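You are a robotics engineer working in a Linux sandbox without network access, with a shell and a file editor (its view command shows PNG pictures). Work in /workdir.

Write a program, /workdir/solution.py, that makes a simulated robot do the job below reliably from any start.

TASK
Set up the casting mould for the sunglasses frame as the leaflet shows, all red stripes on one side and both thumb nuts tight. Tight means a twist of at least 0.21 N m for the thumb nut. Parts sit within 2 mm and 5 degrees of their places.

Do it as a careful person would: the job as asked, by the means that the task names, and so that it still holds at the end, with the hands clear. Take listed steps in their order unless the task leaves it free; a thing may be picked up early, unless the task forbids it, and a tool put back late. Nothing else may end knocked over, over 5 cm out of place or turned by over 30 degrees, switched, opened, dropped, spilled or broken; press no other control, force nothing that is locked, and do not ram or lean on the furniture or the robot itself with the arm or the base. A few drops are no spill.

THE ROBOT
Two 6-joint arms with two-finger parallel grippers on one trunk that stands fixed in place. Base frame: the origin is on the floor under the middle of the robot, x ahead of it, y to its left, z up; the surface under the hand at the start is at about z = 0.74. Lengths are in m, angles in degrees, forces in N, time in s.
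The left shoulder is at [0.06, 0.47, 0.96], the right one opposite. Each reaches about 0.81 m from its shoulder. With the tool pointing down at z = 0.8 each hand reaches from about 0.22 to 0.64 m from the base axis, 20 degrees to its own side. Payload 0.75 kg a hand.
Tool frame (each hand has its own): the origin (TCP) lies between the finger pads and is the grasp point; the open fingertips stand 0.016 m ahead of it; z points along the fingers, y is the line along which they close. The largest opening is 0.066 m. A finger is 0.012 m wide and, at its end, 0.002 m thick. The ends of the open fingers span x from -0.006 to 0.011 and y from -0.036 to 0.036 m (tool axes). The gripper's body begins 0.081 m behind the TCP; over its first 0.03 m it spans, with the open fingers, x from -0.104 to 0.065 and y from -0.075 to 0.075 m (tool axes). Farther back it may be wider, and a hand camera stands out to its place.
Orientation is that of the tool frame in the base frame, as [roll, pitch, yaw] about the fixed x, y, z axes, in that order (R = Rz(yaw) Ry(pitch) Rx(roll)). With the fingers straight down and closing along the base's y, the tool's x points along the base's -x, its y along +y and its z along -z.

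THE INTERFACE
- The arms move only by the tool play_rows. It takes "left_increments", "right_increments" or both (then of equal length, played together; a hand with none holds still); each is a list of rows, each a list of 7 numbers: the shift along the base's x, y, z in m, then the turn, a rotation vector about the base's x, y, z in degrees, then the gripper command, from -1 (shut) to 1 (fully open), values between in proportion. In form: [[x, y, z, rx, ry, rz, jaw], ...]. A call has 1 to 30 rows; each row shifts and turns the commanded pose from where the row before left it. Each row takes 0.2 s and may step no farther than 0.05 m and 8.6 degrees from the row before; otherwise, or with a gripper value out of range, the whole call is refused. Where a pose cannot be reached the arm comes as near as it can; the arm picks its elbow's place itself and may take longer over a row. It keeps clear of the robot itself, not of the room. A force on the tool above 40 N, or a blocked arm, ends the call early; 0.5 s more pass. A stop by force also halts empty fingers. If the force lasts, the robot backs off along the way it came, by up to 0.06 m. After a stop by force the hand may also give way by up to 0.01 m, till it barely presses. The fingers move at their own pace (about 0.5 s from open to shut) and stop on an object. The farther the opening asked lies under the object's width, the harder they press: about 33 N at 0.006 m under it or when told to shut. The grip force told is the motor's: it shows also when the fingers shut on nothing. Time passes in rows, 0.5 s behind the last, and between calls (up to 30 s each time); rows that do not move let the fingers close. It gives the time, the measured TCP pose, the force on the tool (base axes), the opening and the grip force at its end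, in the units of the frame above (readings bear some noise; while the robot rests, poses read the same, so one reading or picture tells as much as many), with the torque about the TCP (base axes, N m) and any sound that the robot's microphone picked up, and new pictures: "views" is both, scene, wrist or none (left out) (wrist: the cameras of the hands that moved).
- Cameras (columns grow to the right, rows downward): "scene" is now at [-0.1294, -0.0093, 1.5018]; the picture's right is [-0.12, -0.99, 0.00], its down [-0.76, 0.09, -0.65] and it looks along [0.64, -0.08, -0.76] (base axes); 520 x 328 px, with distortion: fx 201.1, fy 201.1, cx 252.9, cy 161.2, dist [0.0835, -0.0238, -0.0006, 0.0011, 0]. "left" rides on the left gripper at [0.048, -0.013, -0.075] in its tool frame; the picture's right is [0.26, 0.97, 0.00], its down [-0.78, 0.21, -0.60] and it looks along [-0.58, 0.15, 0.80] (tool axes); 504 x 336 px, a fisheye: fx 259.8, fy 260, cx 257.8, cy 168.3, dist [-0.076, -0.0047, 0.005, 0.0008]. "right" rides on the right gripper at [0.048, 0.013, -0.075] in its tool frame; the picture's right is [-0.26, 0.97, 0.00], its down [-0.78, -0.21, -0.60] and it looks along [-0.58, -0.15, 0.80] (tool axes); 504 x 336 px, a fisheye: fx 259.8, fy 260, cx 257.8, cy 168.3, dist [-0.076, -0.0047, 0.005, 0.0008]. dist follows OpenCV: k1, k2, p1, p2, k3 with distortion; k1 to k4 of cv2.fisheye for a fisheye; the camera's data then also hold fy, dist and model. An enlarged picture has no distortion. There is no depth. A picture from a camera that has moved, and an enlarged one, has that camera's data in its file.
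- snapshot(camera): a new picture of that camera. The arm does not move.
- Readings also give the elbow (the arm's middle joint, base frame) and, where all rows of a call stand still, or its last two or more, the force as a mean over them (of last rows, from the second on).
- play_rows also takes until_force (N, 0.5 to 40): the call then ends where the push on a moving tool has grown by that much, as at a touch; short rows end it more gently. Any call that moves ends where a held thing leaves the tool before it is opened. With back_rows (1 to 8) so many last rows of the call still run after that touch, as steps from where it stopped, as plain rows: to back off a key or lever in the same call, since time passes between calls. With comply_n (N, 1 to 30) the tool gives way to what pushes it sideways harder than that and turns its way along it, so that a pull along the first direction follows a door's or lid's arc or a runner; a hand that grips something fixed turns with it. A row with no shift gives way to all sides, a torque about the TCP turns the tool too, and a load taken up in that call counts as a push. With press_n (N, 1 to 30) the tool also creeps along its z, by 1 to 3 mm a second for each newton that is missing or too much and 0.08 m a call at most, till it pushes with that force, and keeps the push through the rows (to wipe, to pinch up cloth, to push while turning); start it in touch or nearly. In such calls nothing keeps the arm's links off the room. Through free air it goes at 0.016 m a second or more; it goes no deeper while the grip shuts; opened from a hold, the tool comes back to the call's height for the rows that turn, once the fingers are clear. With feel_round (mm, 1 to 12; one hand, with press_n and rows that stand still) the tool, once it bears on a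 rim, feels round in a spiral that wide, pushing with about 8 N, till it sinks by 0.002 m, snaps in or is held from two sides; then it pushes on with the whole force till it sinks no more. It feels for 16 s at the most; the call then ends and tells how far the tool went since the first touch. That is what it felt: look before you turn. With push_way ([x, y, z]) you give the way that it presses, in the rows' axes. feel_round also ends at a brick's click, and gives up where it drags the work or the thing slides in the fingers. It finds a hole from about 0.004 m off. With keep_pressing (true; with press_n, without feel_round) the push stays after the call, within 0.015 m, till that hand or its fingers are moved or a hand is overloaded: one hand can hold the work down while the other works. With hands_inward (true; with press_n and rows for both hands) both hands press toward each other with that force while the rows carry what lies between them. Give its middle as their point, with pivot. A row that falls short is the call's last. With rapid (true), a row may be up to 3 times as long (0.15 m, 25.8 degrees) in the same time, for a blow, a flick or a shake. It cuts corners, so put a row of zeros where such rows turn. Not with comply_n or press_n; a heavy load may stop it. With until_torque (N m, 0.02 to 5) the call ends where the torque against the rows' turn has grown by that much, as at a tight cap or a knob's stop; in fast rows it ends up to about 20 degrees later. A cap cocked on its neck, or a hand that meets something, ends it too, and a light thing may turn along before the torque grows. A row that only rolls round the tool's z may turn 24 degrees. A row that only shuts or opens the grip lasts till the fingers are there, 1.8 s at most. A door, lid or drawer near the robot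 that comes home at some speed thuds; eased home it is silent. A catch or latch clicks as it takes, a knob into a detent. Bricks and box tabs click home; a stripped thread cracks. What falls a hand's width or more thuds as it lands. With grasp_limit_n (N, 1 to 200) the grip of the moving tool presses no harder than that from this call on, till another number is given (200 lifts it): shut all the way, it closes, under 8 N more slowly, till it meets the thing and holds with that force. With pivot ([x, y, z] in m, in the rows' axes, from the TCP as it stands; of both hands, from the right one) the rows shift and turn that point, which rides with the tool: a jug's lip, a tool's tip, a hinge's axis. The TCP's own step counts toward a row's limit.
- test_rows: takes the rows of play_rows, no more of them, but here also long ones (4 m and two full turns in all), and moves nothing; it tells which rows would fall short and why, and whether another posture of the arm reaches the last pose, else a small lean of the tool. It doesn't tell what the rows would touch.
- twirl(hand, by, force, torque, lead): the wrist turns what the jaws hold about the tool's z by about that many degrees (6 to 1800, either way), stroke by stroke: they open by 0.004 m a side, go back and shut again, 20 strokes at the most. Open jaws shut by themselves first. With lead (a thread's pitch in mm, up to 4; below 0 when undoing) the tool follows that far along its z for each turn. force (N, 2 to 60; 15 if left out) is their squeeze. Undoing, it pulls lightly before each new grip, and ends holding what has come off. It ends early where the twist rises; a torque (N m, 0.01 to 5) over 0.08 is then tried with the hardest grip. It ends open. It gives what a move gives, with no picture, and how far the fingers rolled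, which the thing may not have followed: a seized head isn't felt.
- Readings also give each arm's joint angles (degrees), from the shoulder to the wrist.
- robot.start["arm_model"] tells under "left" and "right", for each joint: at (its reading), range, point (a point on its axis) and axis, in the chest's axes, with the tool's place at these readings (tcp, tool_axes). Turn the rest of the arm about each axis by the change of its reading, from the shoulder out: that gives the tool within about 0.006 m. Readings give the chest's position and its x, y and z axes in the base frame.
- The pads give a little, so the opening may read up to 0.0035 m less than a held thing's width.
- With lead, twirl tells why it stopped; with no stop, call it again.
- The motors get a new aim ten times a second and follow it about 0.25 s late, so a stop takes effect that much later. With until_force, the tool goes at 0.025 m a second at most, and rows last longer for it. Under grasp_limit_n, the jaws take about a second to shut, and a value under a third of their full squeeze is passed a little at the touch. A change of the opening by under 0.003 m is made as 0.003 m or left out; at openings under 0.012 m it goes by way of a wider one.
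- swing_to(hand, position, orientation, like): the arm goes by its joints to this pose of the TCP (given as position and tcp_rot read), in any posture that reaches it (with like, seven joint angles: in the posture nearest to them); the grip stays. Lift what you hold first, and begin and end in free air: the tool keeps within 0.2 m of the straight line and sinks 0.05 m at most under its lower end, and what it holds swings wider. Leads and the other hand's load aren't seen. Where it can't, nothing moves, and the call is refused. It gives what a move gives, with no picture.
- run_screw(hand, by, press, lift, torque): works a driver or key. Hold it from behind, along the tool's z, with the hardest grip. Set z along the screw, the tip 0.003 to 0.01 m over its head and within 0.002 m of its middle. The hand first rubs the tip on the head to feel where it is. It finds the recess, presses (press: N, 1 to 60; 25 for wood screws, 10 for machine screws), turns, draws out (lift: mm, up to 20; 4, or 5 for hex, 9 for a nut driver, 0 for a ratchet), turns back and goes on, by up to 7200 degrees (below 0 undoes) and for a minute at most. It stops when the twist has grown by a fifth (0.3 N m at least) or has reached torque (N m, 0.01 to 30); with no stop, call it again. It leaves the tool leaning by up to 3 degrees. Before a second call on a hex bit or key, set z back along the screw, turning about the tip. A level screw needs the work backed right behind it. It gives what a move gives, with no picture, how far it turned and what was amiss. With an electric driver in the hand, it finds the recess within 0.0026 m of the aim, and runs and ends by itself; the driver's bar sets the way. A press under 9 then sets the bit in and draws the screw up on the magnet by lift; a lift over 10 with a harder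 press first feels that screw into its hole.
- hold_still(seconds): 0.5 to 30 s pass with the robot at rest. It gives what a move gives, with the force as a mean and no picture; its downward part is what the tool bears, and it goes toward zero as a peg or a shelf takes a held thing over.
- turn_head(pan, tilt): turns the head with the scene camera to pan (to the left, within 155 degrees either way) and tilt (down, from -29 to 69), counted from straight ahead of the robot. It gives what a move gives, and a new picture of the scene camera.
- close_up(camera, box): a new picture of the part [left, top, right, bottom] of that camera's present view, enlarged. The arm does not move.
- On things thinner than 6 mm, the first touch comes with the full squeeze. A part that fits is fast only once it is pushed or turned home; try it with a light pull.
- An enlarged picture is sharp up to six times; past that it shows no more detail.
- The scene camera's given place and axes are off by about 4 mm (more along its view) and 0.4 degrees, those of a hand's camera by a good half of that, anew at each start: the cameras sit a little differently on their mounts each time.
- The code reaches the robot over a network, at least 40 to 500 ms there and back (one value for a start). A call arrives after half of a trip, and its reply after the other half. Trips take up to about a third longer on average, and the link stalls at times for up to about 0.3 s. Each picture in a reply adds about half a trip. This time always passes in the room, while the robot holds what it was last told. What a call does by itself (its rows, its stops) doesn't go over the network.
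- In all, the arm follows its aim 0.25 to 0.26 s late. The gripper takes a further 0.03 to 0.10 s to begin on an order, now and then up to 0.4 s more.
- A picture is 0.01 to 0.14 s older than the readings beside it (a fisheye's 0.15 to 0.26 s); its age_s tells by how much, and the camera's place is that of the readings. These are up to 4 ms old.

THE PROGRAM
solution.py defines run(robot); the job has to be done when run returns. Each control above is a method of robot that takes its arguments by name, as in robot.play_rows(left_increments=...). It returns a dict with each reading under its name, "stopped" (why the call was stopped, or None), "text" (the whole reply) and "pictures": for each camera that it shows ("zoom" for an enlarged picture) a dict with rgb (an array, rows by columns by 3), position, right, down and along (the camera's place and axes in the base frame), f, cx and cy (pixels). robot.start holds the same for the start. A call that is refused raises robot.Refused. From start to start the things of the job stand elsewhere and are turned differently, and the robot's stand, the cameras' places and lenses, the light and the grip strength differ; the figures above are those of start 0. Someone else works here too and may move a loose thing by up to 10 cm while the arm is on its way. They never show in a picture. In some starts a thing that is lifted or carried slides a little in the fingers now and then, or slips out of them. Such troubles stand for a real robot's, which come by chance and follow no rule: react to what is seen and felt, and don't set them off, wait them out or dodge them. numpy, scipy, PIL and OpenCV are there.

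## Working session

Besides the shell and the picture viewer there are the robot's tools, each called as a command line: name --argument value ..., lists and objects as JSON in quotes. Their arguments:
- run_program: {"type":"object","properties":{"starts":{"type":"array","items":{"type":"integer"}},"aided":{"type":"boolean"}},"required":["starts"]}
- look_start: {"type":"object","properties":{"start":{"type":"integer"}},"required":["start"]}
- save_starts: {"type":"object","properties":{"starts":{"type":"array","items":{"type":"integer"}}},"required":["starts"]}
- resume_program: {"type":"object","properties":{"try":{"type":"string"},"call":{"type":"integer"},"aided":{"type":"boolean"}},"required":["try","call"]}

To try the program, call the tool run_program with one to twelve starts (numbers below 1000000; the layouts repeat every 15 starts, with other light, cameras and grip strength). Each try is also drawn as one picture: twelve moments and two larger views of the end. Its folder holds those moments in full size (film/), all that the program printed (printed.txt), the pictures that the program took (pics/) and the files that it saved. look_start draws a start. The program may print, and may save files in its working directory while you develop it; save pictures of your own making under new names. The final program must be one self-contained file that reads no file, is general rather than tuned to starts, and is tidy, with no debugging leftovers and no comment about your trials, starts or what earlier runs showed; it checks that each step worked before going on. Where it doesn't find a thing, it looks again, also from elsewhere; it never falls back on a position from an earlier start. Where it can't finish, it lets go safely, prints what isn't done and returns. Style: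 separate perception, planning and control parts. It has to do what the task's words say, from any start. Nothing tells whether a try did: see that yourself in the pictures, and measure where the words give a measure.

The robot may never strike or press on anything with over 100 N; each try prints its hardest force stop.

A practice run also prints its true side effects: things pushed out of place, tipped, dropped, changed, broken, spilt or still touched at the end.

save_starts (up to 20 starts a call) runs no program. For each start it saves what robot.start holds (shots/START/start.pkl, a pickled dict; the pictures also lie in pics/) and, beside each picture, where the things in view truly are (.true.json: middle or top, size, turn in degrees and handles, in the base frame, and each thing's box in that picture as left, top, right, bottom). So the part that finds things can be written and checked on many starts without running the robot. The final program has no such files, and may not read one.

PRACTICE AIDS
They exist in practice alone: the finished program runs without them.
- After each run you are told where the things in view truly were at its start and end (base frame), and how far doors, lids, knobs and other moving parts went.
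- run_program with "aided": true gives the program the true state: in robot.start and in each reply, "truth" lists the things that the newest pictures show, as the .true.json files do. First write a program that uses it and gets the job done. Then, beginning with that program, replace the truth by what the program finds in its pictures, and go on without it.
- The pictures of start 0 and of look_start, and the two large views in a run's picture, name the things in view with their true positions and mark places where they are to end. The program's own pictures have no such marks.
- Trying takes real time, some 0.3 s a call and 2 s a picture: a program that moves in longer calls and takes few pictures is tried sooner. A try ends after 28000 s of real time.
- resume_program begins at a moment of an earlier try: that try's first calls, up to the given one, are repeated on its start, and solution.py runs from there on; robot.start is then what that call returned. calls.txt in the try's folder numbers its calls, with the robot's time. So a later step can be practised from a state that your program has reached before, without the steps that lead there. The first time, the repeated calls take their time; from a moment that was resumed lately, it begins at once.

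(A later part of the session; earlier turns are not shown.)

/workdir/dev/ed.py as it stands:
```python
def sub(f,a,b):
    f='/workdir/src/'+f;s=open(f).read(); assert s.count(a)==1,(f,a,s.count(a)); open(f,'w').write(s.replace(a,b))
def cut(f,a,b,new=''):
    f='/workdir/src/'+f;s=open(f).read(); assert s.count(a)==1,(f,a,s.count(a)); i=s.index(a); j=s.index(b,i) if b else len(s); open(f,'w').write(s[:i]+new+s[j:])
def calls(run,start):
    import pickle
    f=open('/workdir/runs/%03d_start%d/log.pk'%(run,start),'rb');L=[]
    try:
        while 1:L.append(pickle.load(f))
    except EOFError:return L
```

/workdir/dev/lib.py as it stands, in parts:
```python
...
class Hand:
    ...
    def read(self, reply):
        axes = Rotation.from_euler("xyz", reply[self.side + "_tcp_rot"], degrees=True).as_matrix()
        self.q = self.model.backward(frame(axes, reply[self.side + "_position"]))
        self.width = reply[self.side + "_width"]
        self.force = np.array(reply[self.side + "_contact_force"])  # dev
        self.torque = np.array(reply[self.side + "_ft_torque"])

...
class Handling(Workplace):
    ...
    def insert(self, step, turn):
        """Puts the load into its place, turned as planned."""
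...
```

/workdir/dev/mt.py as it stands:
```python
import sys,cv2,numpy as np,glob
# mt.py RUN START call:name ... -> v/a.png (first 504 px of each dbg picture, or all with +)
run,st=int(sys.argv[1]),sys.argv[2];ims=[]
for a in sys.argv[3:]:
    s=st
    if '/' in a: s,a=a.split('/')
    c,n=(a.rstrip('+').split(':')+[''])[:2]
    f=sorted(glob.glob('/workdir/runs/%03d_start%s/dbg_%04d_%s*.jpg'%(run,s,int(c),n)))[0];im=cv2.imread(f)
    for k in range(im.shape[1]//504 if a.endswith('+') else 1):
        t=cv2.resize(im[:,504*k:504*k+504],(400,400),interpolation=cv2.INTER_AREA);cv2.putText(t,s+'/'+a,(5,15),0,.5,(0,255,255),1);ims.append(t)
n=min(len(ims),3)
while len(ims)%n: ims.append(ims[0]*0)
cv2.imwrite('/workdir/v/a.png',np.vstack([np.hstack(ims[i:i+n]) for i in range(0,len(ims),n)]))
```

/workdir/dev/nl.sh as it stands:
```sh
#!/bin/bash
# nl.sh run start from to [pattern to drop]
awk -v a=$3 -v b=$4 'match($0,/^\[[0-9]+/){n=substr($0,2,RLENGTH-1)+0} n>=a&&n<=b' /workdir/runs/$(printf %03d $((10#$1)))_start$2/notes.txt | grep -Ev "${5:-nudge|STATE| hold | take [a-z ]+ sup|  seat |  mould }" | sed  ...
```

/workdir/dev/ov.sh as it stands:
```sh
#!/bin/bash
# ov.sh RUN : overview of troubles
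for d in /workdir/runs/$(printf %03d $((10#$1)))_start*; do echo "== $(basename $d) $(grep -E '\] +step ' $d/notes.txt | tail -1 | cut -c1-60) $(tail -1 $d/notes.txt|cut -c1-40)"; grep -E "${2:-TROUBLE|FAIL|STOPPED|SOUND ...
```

```bash
cd /workdir; W=170 dev/ov.sh 34; grep -E "\] +(step|seat|TROUBLE|plan|aside)" runs/034_start110/notes.txt | sed -E 's/^\[([0-9]+)\|[0-9|]+\] */\1 /; s/ +/ /g' | cut -c1-140 | awk '$1>480' | head -120
```

```text
== 034_start105 [1423|2985|5411|223]   step  18 riser [1467|3080|5521|236] end RSS 555
324 TROUBLE the fingers missed the yellow lens core
412 TROUBLE the hinge insert does not go into its place
426 TROUBLE the hinge insert does not go into its place
695 TROUBLE the clamp bar does not go into its place
981 STOPPED play_rows stopped in row 6 (left hand): the torque grew by the amount asked; the commanded pose is now the measured one
1096 STOPPED play_rows stopped in row 4 (left hand): the torque grew by the amount asked; the commanded pose is now the measured one
1295 STOPPED play_rows stopped in row 11 (right hand): the torque grew by the amount asked; the commanded pose is now the measured one
1467 DONE
== 034_start107 [1419|3410|5463|230]   step  18 riser [1466|3528|5624|246] end RSS 559
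180 TROUBLE the core pin could not be reached
331 TROUBLE the blue lens core does not go into its place
955 STOPPED play_rows stopped in row 10 (left hand): the torque grew by the amount asked; the commanded pose is now the measured one
1030 TROUBLE the thumb nut is not where it was
1206 STOPPED play_rows stopped in row 9 (right hand): the torque grew by the amount asked; the commanded pose is now the measured one
1466 DONE
== 034_start109 [1325|3286|5160|250]   step  18 riser [1382|3435|5343|273] end RSS 558
196 TROUBLE the core pin does not go into its place
286 STOPPED play_rows stopped in row 12 (right hand): the held thing left the tool; the commanded pose is now the measured one
286 SOUND ['heard: thud']
286 TROUBLE the right arm was stopped: stopped in row 12 (right hand): the held thing left the tool; the commanded pose is now the measured one
456 TROUBLE the hinge insert does not sit right
649 STOPPED play_rows stopped in row 6 (left hand): the held thing left the tool; the commanded pose is now the measured one
649 TROUBLE the left arm was stopped: stopped in row 6 (left hand): the held thing left the tool; the commanded pose is now the measured one
989 STOPPED play_rows stopped in row 9 (left hand): the torque grew by the amount asked; the commanded pose is now the measured one
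1195 STOPPED play_rows stopped in row 9 (right hand): the torque grew by the amount asked; the commanded pose is now the measured one
1382 DONE
== 034_start110 [2377|4898|6171|380]   step  18 riser [2420|4989|6269|394] end RSS 561
374 TROUBLE the hinge insert does not go into its place
659 TROUBLE the cover plate does not sit right
699 TROUBLE the guide pin is not to be seen in its place
833 TROUBLE no guide pin is to be seen
865 aside cover plate left cost 0.77 w60 final True lean 15>15 q [-20. 42. 83. -18. 51. -93.] end [514. 248. 761.]
881 aside cover plate left cost 0.65 w60 final True lean 16>16 q [-20. 42. 83. -19. 51. -92.] end [514. 248. 761.]
897 TROUBLE the guide pin is not where it was
1010 TROUBLE the cover plate does not sit right
1047 TROUBLE the nose core is not to be seen in its place
1179 TROUBLE no nose core is to be seen
1318 TROUBLE no nose core is to be seen
1452 TROUBLE no nose core is to be seen
1586 TROUBLE no nose core is to be seen
1633 aside cover plate left cost 0.69 w60 final True lean 14>15 q [-20. 42. 83. -18. 51. -93.] end [514. 248. 761.]
1647 aside cover plate left cost 0.64 w60 final True lean 15>15 q [-20. 42. 83. -18. 50. -93.] end [514. 248. 761.]
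1670 TROUBLE the fingers missed the nose core
1677 TROUBLE no hand can turn the thumb nut
2035 STOPPED play_rows stopped in row 8 (left hand): the torque grew by the amount asked; the commanded pose is now the measured one
2233 STOPPED play_rows stopped in row 9 (right hand): the torque grew by the amount asked; the commanded pose is now the measured one
2420 DONE
== 034_start112 [1343|2810|4756|225]   step  18 riser [1396|2923|4940|239] end RSS 560
199 TROUBLE the core pin does not go into its place
273 TROUBLE the cavity plate does not go into its place
791 TROUBLE the washer does not go into its place
986 STOPPED play_rows stopped in row 7 (left hand): the torque grew by the amount asked; the commanded pose is now the measured one
1192 STOPPED play_rows stopped in row 10 (right hand): the torque grew by the amount asked; the commanded pose is now the measured one
1396 DONE
== 034_start114 [1533|3042|5422|218]   step  18 riser [1585|3150|5548|238] end RSS 557
537 TROUBLE the guide pin does not go into its place
696 STOPPED play_rows stopped in row 16 (left hand): the held thing left the tool; the commanded pose is now the measured one
696 TROUBLE the left arm was stopped: stopped in row 16 (left hand): the held thing left the tool; the commanded pose is now the measured one
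944 STOPPED play_rows stopped in row 5 (left hand): the torque grew by the amount asked; the commanded pose is now the measured one
982 STOPPED play_rows stopped in row 6 (left hand): the torque grew by the amount asked; the commanded pose is now the measured one
1184 STOPPED play_rows stopped in row 7 (left hand): the torque grew by the amount asked; the commanded pose is now the measured one
1389 STOPPED play_rows stopped in row 7 (right hand): the torque grew by the amount asked; the commanded pose is now the measured one
1585 DONE
508 seat nose core side 0.3 high -0.7..-0.4 lean 0.6 sup 0.76 n 264 2
508 step 8 guide pin
508 plan guide pin right cost 0.87 w6 final True lean 20>20 q [ 50. 54. 57. 13. 52. 148.] end [424. 45. 758.]
539 seat guide pin side 0.3 high 0.2..0.3 lean 0.9 sup 0.75 n 119 2
539 step 9 guide pin
539 plan guide pin right cost 0.61 w6 final True lean 0>0 q [ 46. 37. 89. 4. 56. -137.] end [ 380. -118. 758.]
578 seat guide pin side 0.4 high 0.0..0.1 lean 0.5 sup 0.71 n 115 2
578 step 10 cover plate
583 seat guide pin side 0.4 high -0.7..-0.5 lean 1.4 sup 0.75 n 102 2
585 seat nose core side 0.4 high -0.2..0.0 lean 0.7 sup 0.76 n 236 2
587 seat hinge insert side 0.4 high 1.7..1.8 lean 0.5 sup 0.71 n 193 2
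589 seat yellow lens core side 0.7 high -1.4..-0.1 lean 1.4 sup 0.77 n 578 2
593 seat hinge insert side 0.4 high 1.5..1.6 lean 0.7 sup 0.72 n 386 4
596 seat hinge insert side 0.3 high 1.6..1.6 lean 0.1 sup 0.69 n 579 6
599 seat hinge insert side 0.4 high 1.6..1.6 lean 0.1 sup 0.68 n 772 8
604 seat guide pin side 0.2 high -0.4..-0.4 lean 0.2 sup 0.74 n 102 2
606 seat hinge insert side 0.8 high 1.0..1.2 lean 1.2 sup 0.73 n 189 2
608 seat blue lens core side 0.5 high -0.3..0.1 lean 0.4 sup 0.73 n 579 2
608 plan cover plate left cost 0.70 w60 final True lean 15>15 q [ -54. 56. 54. -11. 56. -139.] end [402. -37. 768.]
650 seat cover plate side 1.6 high 0.8..1.7 lean 0.5 sup 0.76 n 3158 2
653 seat cover plate side 1.9 high 1.0..3.2 lean 0.7 sup 0.67 n 6999 4
656 seat cover plate side 1.6 high 1.1..1.9 lean 0.5 sup 0.64 n 10989 6
659 seat cover plate side 1.4 high 1.0..2.2 lean 0.5 sup 0.64 n 14864 8
659 TROUBLE the cover plate does not sit right
659 step 10 cover plate
666 seat guide pin side 0.0 high 0.0..0.0 lean 0.0 sup 0.00 n 0 2
668 seat nose core side 0.0 high 0.0..0.0 lean 0.0 sup 0.00 n 0 2
670 seat hinge insert side 0.0 high 0.0..0.0 lean 0.0 sup 0.00 n 0 2
672 seat yellow lens core side 0.0 high 0.0..0.0 lean 0.0 sup 0.00 n 0 2
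675 seat guide pin side 0.0 high 0.0..0.0 lean 0.0 sup 0.00 n 0 4
677 seat nose core side 0.0 high 0.0..0.0 lean 0.0 sup 0.00 n 0 4
679 seat hinge insert side 0.0 high 0.0..0.0 lean 0.0 sup 0.00 n 0 4
681 seat yellow lens core side 0.0 high 0.0..0.0 lean 0.0 sup 0.00 n 0 4
684 seat guide pin side 0.0 high 0.0..0.0 lean 0.0 sup 0.00 n 0 6
686 seat nose core side 0.0 high 0.0..0.0 lean 0.0 sup 0.00 n 0 6
688 seat hinge insert side 0.0 high 0.0..0.0 lean 0.0 sup 0.00 n 0 6
690 seat yellow lens core side 0.0 high 0.0..0.0 lean 0.0 sup 0.00 n 0 6
693 seat guide pin side 0.0 high 0.0..0.0 lean 0.0 sup 0.00 n 0 8
695 seat nose core side 0.0 high 0.0..0.0 lean 0.0 sup 0.00 n 0 8
697 seat hinge insert side 0.0 high 0.0..0.0 lean 0.0 sup 0.00 n 0 8
699 seat yellow lens core side 0.0 high 0.0..0.0 lean 0.0 sup 0.00 n 0 8
699 TROUBLE the guide pin is not to be seen in its place
699 step 9 guide pin
833 TROUBLE no guide pin is to be seen
833 step 9 guide pin
865 aside cover plate left cost 0.77 w60 final True lean 15>15 q [-20. 42. 83. -18. 51. -93.] end [514. 248. 761.]
881 aside cover plate left cost 0.65 w60 final True lean 16>16 q [-20. 42. 83. -19. 51. -92.] end [514. 248. 761.]
893 step 9 guide pin
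893 plan guide pin right cost 1.39 w6 final True lean 14>35 q [ 56. 57. 58. -20. 93. -46.] end [ 381. -118. 758.]
897 TROUBLE the guide pin is not where it was
897 step 9 guide pin
913 plan guide pin right cost 0.60 w6 final True lean 0>0 q [ 46. 37. 88. 4. 56. -137.] end [ 381. -118. 758.]
931 seat guide pin side 0.2 high -0.8..-0.8 lean 0.5 sup 0.71 n 113 2
931 step 10 cover plate
937 seat guide pin side 0.8 high -1.0..-1.0 lean 0.5 sup 0.68 n 100 2
939 seat nose core side 0.7 high -0.4..-0.4 lean 0.2 sup 0.77 n 264 2
941 seat hinge insert side 0.6 high 0.3..0.4 lean 0.7 sup 0.75 n 185 2
943 seat yellow lens core side 0.6 high -1.6..-1.1 lean 0.5 sup 0.72 n 578 2
948 seat guide pin side 0.7 high 0.1..0.1 lean 0.4 sup 0.67 n 104 2
950 seat hinge insert side 0.8 high 1.0..1.2 lean 1.2 sup 0.74 n 189 2
952 seat blue lens core side 0.8 high -0.8..-0.1 lean 0.8 sup 0.71 n 582 2
952 plan cover plate left cost 0.70 w60 final True lean 15>15 q [ -53. 56. 54. -11. 56. -139.] end [403. -36. 768.]
1000 seat cover plate side 1.0 high 0.9..1.7 lean 0.5 sup 0.76 n 3179 2
1004 seat cover plate side 0.6 high 0.4..2.9 lean 1.3 sup 0.67 n 7620 4
1007 seat cover plate side 0.6 high 0.4..2.7 lean 1.2 sup 0.66 n 11475 6
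1010 seat cover plate side 0.9 high -0.7..3.4 lean 1.3 sup 0.63 n 15560 8
1010 TROUBLE the cover plate does not sit right
1010 step 10 cover plate
1017 seat guide pin side 0.5 high 0.7..0.8 lean 1.1 sup 0.59 n 60 2
1019 seat nose core side 0.0 high 0.0..0.0 lean 0.0 sup 0.00 n 0 2
1021 seat hinge insert side 0.0 high 0.0..0.0 lean 0.0 sup 0.00 n 0 2
1023 seat yellow lens core side 0.0 high 0.0..0.0 lean 0.0 sup 0.00 n 0 2
1027 seat guide pin side 0.6 high 0.3..0.4 lean 1.5 sup 0.60 n 120 4
1029 seat nose core side 0.0 high 0.0..0.0 lean 0.0 sup 0.00 n 0 4
1031 seat hinge insert side 0.0 high 0.0..0.0 lean 0.0 sup 0.00 n 0 4
1033 seat yellow lens core side 0.0 high 0.0..0.0 lean 0.0 sup 0.00 n 0 4
1036 seat nose core side 0.0 high 0.0..0.0 lean 0.0 sup 0.00 n 0 6
1038 seat hinge insert side 0.0 high 0.0..0.0 lean 0.0 sup 0.00 n 0 6
1040 seat yellow lens core side 0.0 high 0.0..0.0 lean 0.0 sup 0.00 n 0 6
1043 seat nose core side 0.0 high 0.0..0.0 lean 0.0 sup 0.00 n 0 8
1045 seat hinge insert side 0.0 high 0.0..0.0 lean 0.0 sup 0.00 n 0 8
1047 seat yellow lens core side 0.0 high 0.0..0.0 lean 0.0 sup 0.00 n 0 8
1047 TROUBLE the nose core is not to be seen in its place
1047 step 7 nose core
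1179 TROUBLE no nose core is to be seen
1179 step 7 nose core
1318 TROUBLE no nose core is to be seen
1318 step 7 nose core
1452 TROUBLE no nose core is to be seen
1452 step 7 nose core
1586 TROUBLE no nose core is to be seen
1586 step 7 nose core
1633 aside cover plate left cost 0.69 w60 final True lean 14>15 q [-20. 42. 83. -18. 51. -93.] end [514. 248. 761.]
1647 aside cover plate left cost 0.64 w60 final True lean 15>15 q [-20. 42. 83. -18. 50. -93.] end [514. 248. 761.]
1659 step 7 nose core
1659 plan nose core right cost 0.60 w20 final True lean 0>0 q [ 50. 51. 61. 4. 70. -42.] end [394. -36. 758.]
1670 TROUBLE the fingers missed the nose core
1677 seat nose core side 0.4 high -0.2..-0.0 lean 0.5 sup 0.75 n 266 2
1677 TROUBLE no hand can turn the thumb nut
1677 step 10 cover plate
1683 seat nose core side 0.3 high 0.0..0.1 lean 0.2 sup 0.77 n 268 2
1685 seat guide pin side 0.6 high -0.9..-0.8 lean 0.7 sup 0.69 n 100 2
1687 seat hinge insert side 0.2 high 1.5..1.6 lean 0.2 sup 0.75 n 191 2
1689 seat yellow lens core side 0.4 high -2.1..-1.7 lean 0.5 sup 0.70 n 577 2
1692 seat hinge insert side 0.5 high 0.9..0.9 lean 0.3 sup 0.75 n 378 4
1697 seat guide pin side 0.2 high -0.3..-0.3 lean 0.2 sup 0.76 n 102 2
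1699 seat hinge insert side 0.5 high 1.0..1.1 lean 0.9 sup 0.72 n 189 2
1701 seat blue lens core side 0.6 high -0.8..0.1 lean 1.0 sup 0.72 n 579 2
1701 plan cover plate left cost 0.70 w60 final True lean 15>15 q [ -53. 55. 54. -11. 56. -139.] end [403. -36. 768.]
1737 seat cover plate side 1.4 high 0.8..1.6 lean 0.5 sup 0.76 n 3183 2
1741 seat cover plate side 1.6 high -0.7..2.0 lean 1.6 sup 0.65 n 7180 4
1744 seat cover plate side 1.3 high -0.4..0.5 lean 0.7 sup 0.64 n 10919 6
1744 step 11 clamp bar
1744 plan clamp bar left cost 0.77 w18 final True lean 15>15 q [ -53. 54. 54. -11. 57. -139.] end [402. -36. 780.]
1792 seat clamp bar side 0.8 high 1.8..4.9 lean 1.8 sup 0.75 n 1585 2
1796 seat clamp bar side 1.5 high 1.0..1.6 lean 1.7 sup 0.73 n 3281 4
1796 step 12 washer
1796 plan washer right cost 0.77 w20 final True lean 20>20 q [ 51. 56. 51. 17. 59. 133.] end [405. 62. 788.]
1834 seat washer side 0.9 high 0.2..0.7 lean 1.3 sup 0.70 n 421 2
1834 step 13 washer
```

```bash
cd /workdir; D='nudge|fit check_hold|STATE'; dev/nl.sh 34 109 262 335 "$D" | cut -c1-150; echo ....; dev/nl.sh 34 109 625 690 "$D"| cut -c1-150; echo ....; dev/nl.sh 34 114 672 735 "$D"| cut -c1-150
```

```text
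267 fit sight_mould mm [-0.33 -0.11 0.5] deg [-0.02 -0.02 -0.08] sup 0.79 n 1927
267 fit measure mm [-0.46 -0.42 0.92] deg [-0.48 -0.45 0.04] sup 0.76 n 2440
267 seat cavity plate side 0.7 high -0.2..2.0 lean 0.7 sup 0.76 n 2440 2
270 fit sight_mould mm [0.96 0.56 0.68] deg [0. 0.58 0.19] sup 0.73 n 2651
270 fit measure mm [-0.33 -0.52 0.23] deg [0.99 -0.15 -0.06] sup 0.69 n 5245
270 seat cavity plate side 1.0 high -0.6..1.0 lean 1.0 sup 0.69 n 5245 4
270 step 3 blue lens core
270 plan blue lens core right cost 0.61 w38 final True lean 5>5 q [51. 52. 59. 6. 65. 138.] end [402. -10. 758.]
274 fit pinch mm [0.71 0.27 0.14] deg [-0. -0.12 0.9] sup 0.69 n 902
281 pinch [-0.37 0.54 -0.84] [0.02 0.17 -0.44]
285 carry 3 blue lens core
285 replan blue lens core right cost 0.60 w38 final True lean 5>5 q [52. 52. 59. 5. 65. 139.] end [402. -10. 758.]
286 STOPPED play_rows stopped in row 12 (right hand): the held thing left the tool; the commanded pose is now the measured one
286 SOUND ['heard: thud']
286 TROUBLE the right arm was stopped: stopped in row 12 (right hand): the held thing left the tool; the commanded pose is now the measured one
286 carry 3 blue lens core
304 plan blue lens core right cost 0.75 w38 final True lean 0>0 q [53. 56. 51. 2. 74. 141.] end [402. -10. 758.]
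307 fit pinch mm [-0.14 0.44 0.01] deg [0.23 -0.11 1.02] sup 0.67 n 944
316 pinch [0.55 -0.38 1.03] [-0.02 -0.17 -0.06]
320 carry 3 blue lens core
320 replan blue lens core right cost 0.66 w38 final True lean 0>0 q [53. 56. 50. 3. 74. 141.] end [402. -10. 758.]
324 fit sight_mould mm [-0.09 -1.11 0.88] deg [-0. -1.11 -0.14] sup 0.70 n 1906
327 near [-0.33 -0.15 3.] [0.04 -0.04 -0.05]
328 sink [-0.29 0.12 11.27] [-0.17 0.16 0.16]
329 sink [-0.54 -0. 5.77] [-0.17 0.16 0.19]
330 sink [1.16 -0.14 -0.32] [-0.26 0.07 0.11]
331 home [0.81 0. -0.62] [-0.26 0.07 0.11]
332 centre [0.83 0.09 -0.72] [-0.26 0.07 0.11]
333 centre [0.81 -0.03 -0.64] [-0.26 0.17 0.11]
334 centre [0.92 -0.05 -0.74] [-0.36 0.16 0.1]
335 centre [0.92 -0.05 -0.74] [-0.36 0.16 0.]
....
626 fit sight_mould mm [-0.15 0.31 0.4] deg [-0.76 -0.29 -0.33] sup 0.71 n 2345
626 fit measure mm [0.17 -0.66 0.91] deg [0.06 2.72 0.15] sup 0.74 n 186
626 seat hinge insert side 1.4 high 0.7..1.1 lean 2.7 sup 0.74 n 186 2
628 fit sight_mould mm [0.26 0.01 0.89] deg [-0.97 0.38 0.09] sup 0.71 n 2523
628 fit measure mm [0.42 1.16 1.37] deg [3.72 0.7 0.27] sup 0.67 n 584
628 seat blue lens core side 1.4 high 0.0..2.9 lean 3.8 sup 0.67 n 584 2
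631 fit sight_mould mm [0.8 -0.7 0.94] deg [0.36 -0.26 0.01] sup 0.61 n 1954
631 fit sight_mould mm [0.72 -0.95 0.46] deg [0.14 -0.63 0.06] sup 0.60 n 1928
631 fit measure mm [-0.04 -0.6 -0.47] deg [-0.85 1.72 0.07] sup 0.70 n 361
631 seat hinge insert side 0.7 high -0.6..-0.3 lean 1.9 sup 0.70 n 361 4
633 fit sight_mould mm [0.41 -0.03 0.41] deg [0.19 -0.1 0.32] sup 0.61 n 2188
633 fit sight_mould mm [0.41 -0.06 0.38] deg [0.2 -0.11 0.33] sup 0.61 n 2189
633 fit measure mm [0.38 -0.14 -0.49] deg [0.08 -0.2 -0.13] sup 0.66 n 1161
633 seat blue lens core side 0.5 high -0.6..-0.4 lean 0.2 sup 0.66 n 1161 4
633 plan cover plate left cost 0.76 w60 final True lean 20>20 q [-52. 55. 57. -14. 55. -132.] end [400. -46. 768.]
637 fit pinch mm [-4.73 -5.05 0.66] deg [-0.39 0.6 0.03] sup 0.76 n 3345
644 pinch [-0.89 0.31 -1.47] [0.31 0.47 -0.21]
648 carry 10 cover plate
648 replan cover plate left cost 0.72 w60 final True lean 20>20 q [-52. 56. 56. -14. 56. -133.] end [401. -46. 768.]
649 STOPPED play_rows stopped in row 6 (left hand): the held thing left the tool; the commanded pose is now the measured one
649 TROUBLE the left arm was stopped: stopped in row 6 (left hand): the held thing left the tool; the commanded pose is now the measured one
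649 carry 10 cover plate
656 fit sight_mould mm [-0.89 -0.43 0.45] deg [-0.18 0.2 -0.11] sup 0.71 n 2670
656 fit measure mm [0.11 -0.19 -1.07] deg [-0.52 0.55 -0.25] sup 0.68 n 100
656 seat guide pin side 0.3 high -1.1..-1.0 lean 0.8 sup 0.68 n 100 2
658 fit sight_mould mm [-0.14 -0.32 -0.55] deg [-0.17 -0.32 -0.11] sup 0.70 n 2548
658 fit measure mm [-0.23 -0.03 0.52] deg [-1.4 -0.89 -0.29] sup 0.75 n 268
658 seat nose core side 0.8 high 0.2..0.9 lean 1.7 sup 0.75 n 268 2
660 fit sight_mould mm [0.38 0.32 0.93] deg [0.11 -0.13 -0.01] sup 0.74 n 2460
660 fit measure mm [0.03 -0.13 1.28] deg [2.1 -0.07 0.39] sup 0.80 n 186
660 seat hinge insert side 0.9 high 1.1..1.5 lean 2.1 sup 0.80 n 186 2
662 fit sight_mould mm [0.06 0.08 0.6] deg [-0.2 0.02 -0.13] sup 0.72 n 2643
662 fit measure mm [0.04 -0.14 -0.15] deg [-0.25 -0. 0.] sup 0.72 n 774
662 seat yellow lens core side 0.1 high -0.2..-0.1 lean 0.3 sup 0.72 n 774 2
667 fit sight_mould mm [-1.07 1. -0.06] deg [0. 0.42 0.3] sup 0.61 n 2434
667 fit sight_mould mm [-1.07 1. -0.06] deg [0. 0.42 0.3] sup 0.61 n 2434
667 fit measure mm [-0.36 -0.33 0.28] deg [0.1 -0.13 -0.15] sup 0.69 n 105
667 seat guide pin side 0.6 high 0.3..0.3 lean 0.2 sup 0.69 n 105 2
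669 fit sight_mould mm [-0.32 0.87 -0.53] deg [-0.32 -0.21 0.3] sup 0.60 n 2285
669 fit sight_mould mm [-0.3 0.46 -0.69] deg [-0.23 -0.3 0.22] sup 0.60 n 2297
669 fit measure mm [-0.02 -1.23 2.21] deg [-0.01 2.06 -0.08] sup 0.72 n 193
669 seat hinge insert side 1.5 high 2.1..2.3 lean 2.1 sup 0.72 n 193 2
671 fit sight_mould mm [-0.57 0.03 1.01] deg [-1.05 0.23 -0.37] sup 0.65 n 2291
671 fit measure mm [-0.02 -0.18 0.35] deg [0.49 1.05 0.13] sup 0.75 n 581
671 seat blue lens core side 0.6 high -0.1..0.9 lean 1.2 sup 0.75 n 581 2
674 fit sight_mould mm [0.2 0.03 0.3] deg [-0.49 -0.65 -0.16] sup 0.67 n 2214
674 fit measure mm [0.45 -0.04 -3.05] deg [-0.23 -4.68 0.17] sup 0.39 n 336
674 seat hinge insert side 1.4 high -3.4..-2.8 lean 4.7 sup 0.39 n 336 4
677 fit sight_mould mm [0.78 -0.46 -0.12] deg [-0.5 -0.07 -0.01] sup 0.68 n 3935
677 fit measure mm [0.06 -0.01 1.32] deg [2.67 0.84 -0.33] sup 0.48 n 544
677 seat hinge insert side 1.1 high 1.0..1.6 lean 2.8 sup 0.48 n 544 6
680 fit sight_mould mm [-0.64 0.44 0.17] deg [-0.65 -0.29 -0.09] sup 0.68 n 2376
680 fit measure mm [-0.12 -0.18 -0.96] deg [-0.12 1.31 -0.2] sup 0.49 n 689
680 seat hinge insert side 0.4 high -1.0..-0.9 lean 1.3 sup 0.49 n 689 8
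689 fit search_plate mm [1.53 -7.88 9.23] deg [-2.49 -3.78 -3.12] sup 0.77 n 6267
689 plan cover plate left cost 0.95 w60 final True lean 24>20 q [-52. 55. 57. -14. 55. -133.] end [401. -46. 768.]
....
672 sink [-0.01 -0.13 0.98] [0.2 0.04 -0.07]
673 home [-0.19 0.42 -0.33] [0.21 0.33 -0.04]
679 fit sight_mould mm [0.47 -1.16 1.03] deg [0.61 -0.12 -0.04] sup 0.72 n 3229
679 fit measure mm [-0.55 0.02 0.69] deg [-0.44 -0.38 0.08] sup 0.76 n 3244
679 seat cover plate side 0.7 high -0.3..1.6 lean 0.6 sup 0.76 n 3244 2
683 fit sight_mould mm [0.35 0.52 0.52] deg [0.15 -0.27 0.12] sup 0.70 n 2830
683 fit measure mm [-0.54 0.02 0.71] deg [-0.53 -0.15 0.03] sup 0.71 n 6613
683 seat cover plate side 0.6 high 0.2..1.3 lean 0.5 sup 0.71 n 6613 4
683 step 11 clamp bar
683 plan clamp bar left cost 0.72 w18 final True lean 16>15 q [-52. 55. 53. -11. 61. -138.] end [400. -42. 780.]
687 fit pinch mm [-0.04 -0.79 1.42] deg [0.42 -0.28 -1.1] sup 0.76 n 1647
694 pinch [-0.96 0.78 -1.2] [0.13 0.18 0.3]
696 STOPPED play_rows stopped in row 16 (left hand): the held thing left the tool; the commanded pose is now the measured one
696 TROUBLE the left arm was stopped: stopped in row 16 (left hand): the held thing left the tool; the commanded pose is now the measured one
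696 carry 11 clamp bar
707 fit search_plate mm [0.3 -8.12 7.69] deg [-3.08 0.28 0.44] sup 0.68 n 2665
707 plan clamp bar left cost 0.87 w18 final True lean 15>15 q [-53. 57. 49. -11. 63. 41.] end [400. -42. 780.]
710 fit pinch mm [-0.1 -1.76 0.9] deg [2.02 -3.55 -0.27] sup 0.74 n 1496
721 pinch [-1.36 0.62 -1.18] [0.15 0.53 -0.08]
725 carry 11 clamp bar
725 replan clamp bar left cost 1.04 w18 final True lean 14>14 q [-52. 60. 43. -13. 69. 41.] end [400. -42. 780.]
729 fit sight_mould mm [-0.34 0.88 1.35] deg [0.34 -0. -0.1] sup 0.66 n 3808
```

```bash
cd /workdir; for k in "cavity plate" "cover plate" "clamp bar"; do echo "== $k"; grep -h -E "seat $k" runs/0{29,30,31,32,34}_start*/notes.txt | sed -E 's/^\[[0-9|]+\] *seat [a-z]+ [a-z]+ //' | awk '{printf "%s/%s/%s(%s) ", $2,$4,$6,$NF} END {print ""}'; done
```

```text
== cavity plate
0.4/-0.0..1.3/0.5(2) 1.1/0.1..1.6/1.4(2) 1.2/-0.6..2.4/1.7(4) 0.7/-0.6..1.2/1.0(6) 0.7/0.5..0.9/0.3(2) 0.7/-0.2..1.8/0.6(2) 0.7/0.3..1.0/0.2(4) 1.1/0.2..0.7/0.2(2) 0.7/0.1..1.9/1.5(2) 0.7/-0.7..2.1/2.0(4) 0.6/-0.6..1.9/1.9(6) 0.7/-0.3..1.7/1.8(8) 0.7/0.1..1.9/0.6(2) 1.2/-0.4..1.0/1.0(4) 1.1/-0.1..1.6/1.3(2) 1.2/-0.9..2.7/2.6(4) 1.1/-0.5..1.6/1.5(6) 1.0/-0.3..1.3/1.1(8) 0.6/-0.1..2.6/1.0(2) 0.6/0.3..1.2/0.3(4) 0.6/0.3..1.0/0.4(2) 1.0/0.4..1.1/0.5(2) 0.7/0.0..2.2/0.7(2) 0.8/0.2..1.1/0.2(4) 1.0/-0.0..1.2/0.6(2) 0.7/0.0..2.2/0.6(2) 0.8/-0.1..1.8/1.5(4) 0.7/0.5..0.9/0.1(6) 2.0/0.3..2.8/0.8(2) 1.1/-0.2..1.3/0.4(4) 0.6/0.3..1.4/0.4(2) 0.9/-0.0..1.9/0.5(2) 0.8/0.4..1.1/0.3(4) 0.5/0.1..1.9/0.6(2) 0.8/0.2..1.0/0.3(4) 0.8/-0.1..1.9/0.5(2) 0.8/0.3..1.2/0.3(4) 0.5/0.1..1.9/0.6(2) 0.8/0.1..1.1/0.7(4) 0.8/0.1..2.1/0.8(2) 0.5/-0.2..1.4/0.5(4) 0.9/-0.2..2.4/0.8(2) 0.9/-0.3..1.1/0.9(4) 0.7/-0.5..1.1/1.0(2) 1.2/0.2..2.4/0.8(2) 1.1/0.2..1.5/0.6(4) 0.3/0.5..1.0/0.3(2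) 0.8/0.1..1.1/1.0(2) 0.7/0.1..1.9/0.6(2) 0.8/0.2..1.1/0.4(4) 0.4/-0.4..2.7/1.0(2) 0.4/-0.2..1.7/1.3(4) 0.3/0.1..1.0/0.2(6) 0.7/-0.2..2.0/0.7(2) 1.0/-0.6..1.0/1.0(4) 0.4/0.3..2.0/0.7(2) 0.6/0.3..0.9/0.4(4) 0.3/-0.2..2.1/0.6(2) 0.5/-0.1..1.3/0.6(4) 1.9/-0.1..2.1/0.9(2) 1.0/-0.8..0.5/0.7(4) 
== cover plate
1.4/0.3..0.9/0.5(2) 0.5/-0.2..1.8/1.1(2) 0.3/0.2..0.7/0.5(4) 0.4/0.6..1.0/0.4(2) 0.7/0.2..1.4/0.5(2) 0.4/0.2..1.1/0.5(2) 1.0/-0.1..1.9/0.8(2) 0.7/-0.6..0.1/0.5(4) 0.4/0.0..0.8/0.5(2) 0.7/0.4..1.1/0.5(2) 0.6/0.0..1.5/0.6(2) 0.6/0.3..1.4/0.3(2) 0.4/-0.1..1.6/0.9(2) 0.5/-0.1..1.6/1.1(4) 0.6/-0.3..1.8/1.5(6) 0.6/-0.2..1.4/1.4(8) 0.5/0.2..1.0/0.3(2) 0.8/0.1..1.3/0.5(2) 0.5/0.6..1.7/0.6(2) 0.6/-0.1..1.2/0.3(4) 0.7/-0.1..1.5/0.7(2) 0.8/0.0..1.3/0.9(4) 0.8/0.0..1.5/0.6(2) 0.4/0.3..0.8/0.2(2) 0.6/0.8..1.5/0.6(2) 0.4/-0.1..1.7/1.4(4) 0.4/0.1..1.1/0.6(6) 0.7/0.0..0.7/0.4(2) 0.7/0.2..1.8/0.8(2) 0.6/-1.3..1.6/1.7(4) 0.7/-0.7..1.6/1.2(6) 0.6/-0.6..1.7/1.3(8) 1.7/-0.5..0.3/0.2(2) 1.7/-0.9..1.7/2.1(4) 1.6/-0.4..1.5/1.5(6) 0.9/0.0..0.9/0.8(8) 0.5/0.1..0.9/0.6(2) 0.8/-0.0..1.5/0.8(2) 1.5/-0.4..1.4/0.5(2) 0.4/0.0..1.3/0.7(2) 1.6/0.8..1.7/0.5(2) 1.9/1.0..3.2/0.7(4) 1.6/1.1..1.9/0.5(6) 1.4/1.0..2.2/0.5(8) 1.0/0.9..1.7/0.5(2) 0.6/0.4..2.9/1.3(4) 0.6/0.4..2.7/1.2(6) 0.9/-0.7..3.4/1.3(8) 1.4/0.8..1.6/0.5(2) 1.6/-0.7..2.0/1.6(4) 1.3/-0.4..0.5/0.7(6) 2.1/-0.2..1.4/0.6(2) 2.2/0.2..3.4/1.7(4) 1.9/-0.2..1.5/0.8(6) 1.5/0.1..1.6/0.6(8) 0.7/-0.3..1.6/0.6(2) 0.6/0.2..1.3/0.5(4) 
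== clamp bar
1.5/0.5..2.6/2.3(2) 1.6/-1.0..0.9/0.9(4) 1.5/-0.5..1.1/3.2(6) 1.4/-0.2..0.9/3.1(8) 0.8/0.1..3.1/1.5(2) 0.6/-1.0..1.9/2.3(4) 0.7/-1.2..2.0/2.1(6) 0.5/-0.8..1.7/2.3(8) 1.1/1.1..3.2/2.6(2) 0.6/0.2..0.5/0.2(4) 0.7/0.1..3.9/1.2(2) 0.4/0.1..0.8/1.9(4) 1.3/-0.7..4.3/1.9(2) 1.3/-0.6..0.9/2.2(4) 1.1/1.9..3.1/0.5(2) 0.5/-0.5..1.6/2.4(4) 1.5/1.3..4.6/1.7(2) 1.4/0.6..2.2/4.0(4) 0.8/-0.3..0.6/1.6(2) 2.0/-1.2..1.3/1.4(2) 1.3/2.1..4.4/2.9(2) 1.3/0.4..1.1/0.9(4) 1.4/1.8..5.0/2.3(2) 1.2/0.5..1.3/2.1(4) 0.8/1.2..2.5/2.8(2) 10.7/-37.7..31.6/18.7(2) 17.6/-7.0..0.7/2.0(4) 6.0/1.6..6.0/4.4(6) 22.3/-0.5..0.3/2.1(8) 1.0/1.0..1.6/1.0(2) 1.5/1.0..4.9/1.2(2) 1.0/-0.3..1.2/4.0(4) 1.2/0.2..1.7/1.2(2) 1.2/0.9..4.4/1.6(2) 1.0/-0.3..1.2/3.3(4) 1.6/1.9..3.5/1.7(2) 0.8/0.2..1.3/2.2(4) 0.8/0.8..2.9/0.9(2) 1.5/-0.6..4.5/3.7(2) 1.6/-0.2..3.8/3.1(4) 1.6/-0.1..3.8/3.8(6) 1.4/-0.8..0.6/0.9(8) 1.6/0.8..4.7/2.5(2) 1.5/-0.2..0.6/1.6(4) 1.1/1.0..3.1/1.7(2) 0.7/-0.5..0.7/1.4(4) 1.9/-0.8..0.0/0.3(2) 1.1/0.6..5.0/2.1(2) 0.4/0.2..1.1/0.4(4) 1.9/0.2..4.7/2.8(2) 1.9/0.1..1.6/3.3(4) 1.5/2.5..3.9/2.0(2) 1.0/-0.8..1.6/1.5(4) 1.2/0.1..4.7/3.1(2) 1.1/0.3..0.6/0.4(4) 0.8/1.8..4.9/1.8(2) 1.5/1.0..1.6/1.7(4) 1.5/1.4..3.7/1.5(2) 0.9/0.1..1.3/2.0(4) 0.7/-1.0..2.4/2.0(2) 
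```

```bash
cd /workdir/dev; python3 mt.py 34 109 674:measure+ 689:search_plate+; cd ..; D='nudge|fit check_hold|STATE'; dev/nl.sh 34 109 689 720 "$D"| cut -c1-150
```

```text
689 fit search_plate mm [1.53 -7.88 9.23] deg [-2.49 -3.78 -3.12] sup 0.77 n 6267
689 plan cover plate left cost 0.95 w60 final True lean 24>20 q [-52. 55. 57. -14. 55. -133.] end [401. -46. 768.]
693 fit pinch mm [-0. -0.41 0.48] deg [-0.31 0.67 -0.11] sup 0.76 n 3397
700 pinch [-1.08 0.86 -1.] [0.35 0.42 -0.04]
704 carry 10 cover plate
704 replan cover plate left cost 0.67 w60 final True lean 20>20 q [-52. 55. 57. -14. 56. -132.] end [399. -45. 768.]
708 fit sight_mould mm [-0. -0.29 0.98] deg [-0.26 0.3 0.19] sup 0.71 n 1673
711 near [0.23 -0.31 3.8] [-0.97 -0.71 -0.31]
712 sink [0.53 0.09 38.7] [-0.56 -0.72 0.19]
713 sink [-0.17 0. 31.55] [-0.35 -0.54 -0.06]
714 sink [-0.35 0.06 24.59] [-0.04 -0.37 -0.12]
715 sink [-0.08 -0.07 18.3] [-0.03 0. -0.14]
716 sink [-0.11 0.08 12.47] [0.08 -0.01 -0.12]
717 sink [-0.08 0.05 5.48] [0.09 0.27 -0.1]
718 sink [-0.11 -0.06 0.77] [0.1 0.26 -0.09]
719 home [-0.11 -0.1 0.53] [0.3 0.26 -0.1]
```

View /workdir/v/a.png

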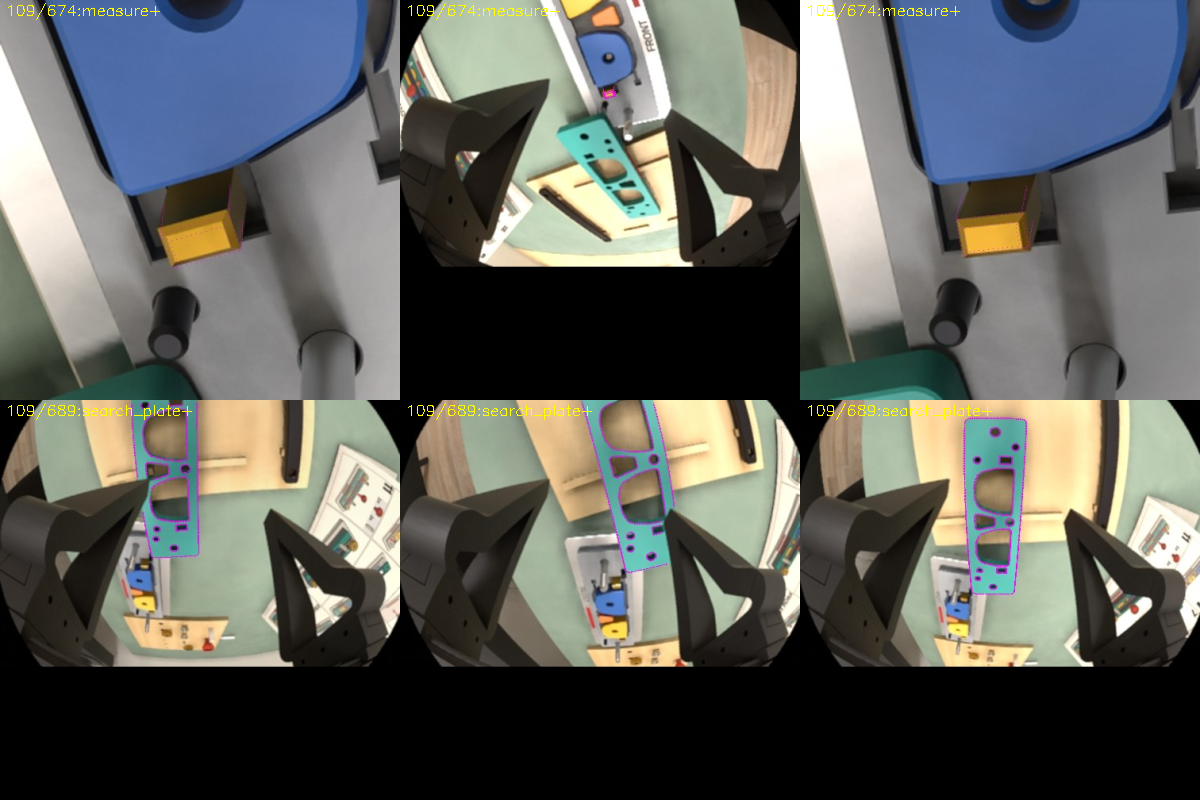

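```bash
cd /workdir/dev; cat > /tmp/q.py <<'E'
import sys,glob,re,numpy as np
sys.path.insert(0,'/workdir/dev')
from ed import *
for d in sorted(glob.glob('/workdir/runs/0[23]*_start*')):
    run,st=map(int,re.findall(r'(\d+)_start(\d+)',d)[0])
    if run not in (25,29,30,31,32,34): continue
    L=[c for c in calls(run,st) if 'r' in c]
    N=open(d+'/notes.txt').read().split('\n')
    ev=[int(l[1:].split('|')[0]) for l in N if 'TROUBLE' in l and ('left the tool' in l or 'slipped out' in l)]
    for n in ev:
        part=[l for l in N if ' plan ' in l and int(l[1:].split('|')[0])<=n][-1].split('plan')[1].split('cost')[0]
        s=part.split()[-1]
        R=[(k,L[k]['r']) for k in range(n-40,n+1) if s+'_width' in L[k]['r']]
        g=[i for i in range(1,len(R)) if R[i][1][s+'_grasp_force']>10 and R[i-1][1][s+'_grasp_force']<10][-1]
        print(run,st,n,part,'dt %.0f'%(R[-1][1]['time']-R[g][1]['time']),'from',np.round(np.array(R[g][1][s+'_position'])*1e3),'at',np.round(np.array(R[-1][1][s+'_position'])*1e3),'w',R[-1][1][s+'_width'],'grip',R[g][1][s+'_grasp_force'])
E
python3 /tmp/q.py; cd ..; grep -E "is not where it was|could not be reached|fingers missed" runs/0{29,30,31,32,34}_start*/notes.txt | sed -E 's/runs.//; s/.notes.txt:\[([0-9]+)[0-9|]+\] +TROUBLE/ \1/' 
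```

```text
25 0 332  yellow lens core right  dt 7 from [ 407. -255.  779.] at [ 373. -115.  908.] w 0.0 grip 33.1
25 4 185  cover plate left  dt 8 from [478. 255. 776.] at [426. 122. 869.] w 0.0 grip 33.0
29 14 666  washer right  dt 8 from [ 480. -288.  770.] at [ 476. -206.  811.] w 0.0 grip 32.9
30 9 837  washer right  dt 39 from [ 528. -291.  775.] at [398.  46. 825.] w 0.0 grip 27.7
30 9 997  washer right  dt 2 from [ 528. -236.  776.] at [ 531. -237.  782.] w 0.0 grip 28.8
029_start1 191  the core pin is not where it was
029_start11 1545  the mould is not where it was
029_start14 685  the washer is not where it was
029_start14 967  the thumb nut is not where it was
029_start14 1155  the funnel is not where it was
029_start14 1238  the riser is not where it was
030_start27 444  the hinge insert is not where it was
031_start0 1244  the mould is not where it was
031_start12 940  the washer could not be reached
031_start12 1240  the mould is not where it was
031_start12 1511  the mould is not where it was
031_start4 1093  the mould is not where it was
031_start4 1196  the mould is not where it was
031_start4 1207  the mould is not where it was
031_start4 1219  the mould is not where it was
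031_start4 1231  the mould is not where it was
031_start4 1243  the mould is not where it was
031_start4 1255  the mould is not where it was
031_start4 1267  the mould is not where it was
031_start4 1967  the mould is not where it was
031_start5 1320  the mould is not where it was
031_start5 1331  the mould is not where it was
031_start5 1371  the mould is not where it was
031_start5 1948  the riser is not where it was
031_start7 1998  the mould is not where it was
031_start7 2030  the mould is not where it was
031_start7 2040  the mould is not where it was
031_start7 2075  the funnel is not where it was
031_start7 2132  the riser is not where it was
031_start7 2190  the riser is not where it was
031_start7 2253  the mould is not where it was
031_start7 2267  the mould is not where it was
031_start7 2302  the mould is not where it was
031_start9 1034  the mould is not where it was
031_start9 1299  the mould is not where it was
031_start9 1340  the mould is not where it was
031_start9 1682  the mould is not where it was
032_start33 318  the yellow lens core is not where it was
034_start105 324  the fingers missed the yellow lens core
034_start107 180  the core pin could not be reached
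034_start107 1030  the thumb nut is not where it was
034_start110 897  the guide pin is not where it was
034_start110 1670  the fingers missed the nose coreTraceback (most recent call last):
  File "/tmp/q.py", line 14, in <module>
    g=[i for i in range(1,len(R)) if R[i][1][s+'_grasp_force']>10 and R[i-1][1][s+'_grasp_force']<10][-1]
      ~~~~~~~~~~~~~~~~~~~~~~~~~~~~~~~~~~~~~~~~~~~~~~~~~~~~~~~~~~~~~~~~~~~~~~~~~~~~~~~~~~~~~~~~~~~~~~~^^^^
IndexError: list index out of range
```

```bash
cd /workdir; D='fit check_hold|STATE|fit sight'; dev/nl.sh 34 105 310 345 "$D|nudge" | cut -c1-150; echo ....; dev/nl.sh 34 107 163 200 "$D"| cut -c1-150; echo ...; for s in 105 107 109 110 112 114; do echo == $s; grep -E "wrench" runs/034_start$s/notes.txt | awk '{gsub(/[\[\]]/," "); m=0; for(i=5;i<=8;i++) if($i+0>m) m=$i+0; printf "%s:%.2f ", substr($1,1,index($1,"|")-1), m} END {print ""}'; done; cd dev; python3 mt.py 34 105 316:pinch+ 107/169:pinch+ 2>&1 | tail -1
```

```text
313 fit measure mm [-0.03 -0.38 -0.04] deg [0.19 0.61 0.29] sup 0.67 n 774
313 seat blue lens core side 0.6 high -0.3..0.3 lean 0.6 sup 0.67 n 774 2
313 step 4 yellow lens core
313 plan yellow lens core right cost 0.60 w38 final True lean 0>0 q [49. 45. 73. -3. 61. 138.] end [404. -78. 758.]
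317 fit pinch mm [-0.17 -0.66 -0.13] deg [-0.28 -0.49 -0.08] sup 0.66 n 954
323 pinch [0.19 0.41 0.57] [0.14 -0.11 0.25]
324 TROUBLE the fingers missed the yellow lens core
324 carry 4 yellow lens core
341 plan yellow lens core right cost 0.60 w38 final True lean 0>0 q [49. 45. 73. -3. 61. 138.] end [404. -78. 758.]
345 fit pinch mm [-0.35 -0.98 0.86] deg [-0.35 -0.17 -0.38] sup 0.64 n 954
....
165 fit measure mm [0.47 -0.15 1.2] deg [-0.11 0.07 0.16] sup 0.74 n 178
165 seat core pin side 0.5 high 1.2..1.2 lean 0.1 sup 0.74 n 178 2
165 step 1 core pin
165 plan core pin right cost 0.61 w8 final True lean 5>5 q [54. 53. 58. -2. 65. -134.] end [401. -10. 746.]
169 fit pinch mm [0.4 0.71 -0.2] deg [0.1 -0.24 0.2] sup 0.69 n 203
171 nudge z38.3 err [1.16 0.45 1.57] [0.06 -0.37 0.09] dq [0.1 1.06 0.13] F [-4. -0. 4.] w14.0
172 nudge z38.3 err [0.82 0.42 0.37] [0.05 -0.28 -0.1] dq [-0.01 0.11 0.03] F [-8. -1. 4.] w14.0
173 nudge z27.3 err [-0.03 -0.56 0.27] [0.01 0.02 -0.18] dq [-0.11 1.08 0.15] F [-2. 0. 4.] w14.0
174 nudge z21.8 err [-0.73 -0.17 1.28] [-0.03 0.23 0.13] dq [0.05 0.45 0.04] F [-5. -2. 4.] w14.0
175 nudge z19.3 err [-2.41 -0.26 -1.99] [-0.23 0.8 0.14] dq [0.03 0.72 -0.19] F [-22. -4. 3.] w14.0
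176 nudge z19.3 err [-2.18 -0.1 -1.99] [-0.23 0.8 0.14] dq [0.02 0.06 -0.11] F [-22. -4. 3.] w14.0
177 nudge z19.3 err [-2.13 0.2 -2.09] [-0.23 0.8 0.14] dq [0.03 0.02 -0.02] F [-8. -2. 3.] w14.0
178 nudge z19.3 err [-2.05 0.25 -2.82] [-0.03 0.83 -0.08] dq [-0.08 0.09 -0.02] F [-12. -2. 2.] w14.0
179 nudge z19.3 err [-2.24 -0.17 -2.5] [-0.15 0.92 0.02] dq [0. 0.02 -0.1] F [-24. -4. 3.] w14.0
180 nudge z19.3 err [-3.02 -0.45 -4.3] [-0.16 1.01 -0.07] dq [-0.03 0.08 0.22] F [-20. -3. 2.] w14.0
180 pinch [-2.9 -0.95 -4.3] [-0.16 1.01 -0.07]
180 TROUBLE the core pin could not be reached
180 step 1 core pin
199 plan core pin right cost 0.63 w8 final True lean 6>5 q [54. 53. 58. -2. 65. -134.] end [401. -10. 746.]
...
== 105
1005:0.15 1013:0.11 1021:0.12 1029:0.16 1053:0.13 1061:0.15 1069:0.11 1077:0.12 1116:0.50 1124:0.40 1132:0.50 1314:0.38 1322:0.47 1330:0.41 
== 107
977:0.32 985:0.29 993:0.37 1001:0.41 1021:0.27 1226:0.33 1234:0.35 1242:0.22 1250:0.20 1271:0.35 1279:0.22 1287:0.23 1295:0.31 1316:0.28 
== 109
1009:0.34 1017:0.44 1025:0.49 1033:0.52 1215:0.49 1223:0.50 1231:0.38 
== 110
2056:0.37 2064:0.35 2072:0.45 2080:0.54 2256:0.28 2264:0.31 2272:0.36 2280:0.35 2301:0.36 
== 112
1008:0.41 1016:0.45 1024:0.39 1211:0.32 1219:0.37 1227:0.38 1235:0.46 
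== 114
1000:0.13 1008:0.12 1016:0.12 1024:0.13 1046:0.09 1054:0.11 1062:0.10 1070:0.13 1094:0.13 1102:0.11 1110:0.13 1118:0.15 1140:0.14 1148:0.14 1156:0.14 1164:0.11 1208:0.42 1216:0.35 1224:0.44 1232:0.42 1408:0.41 1416:0.52 1424:0.42 
IndexError: list index out of range
```

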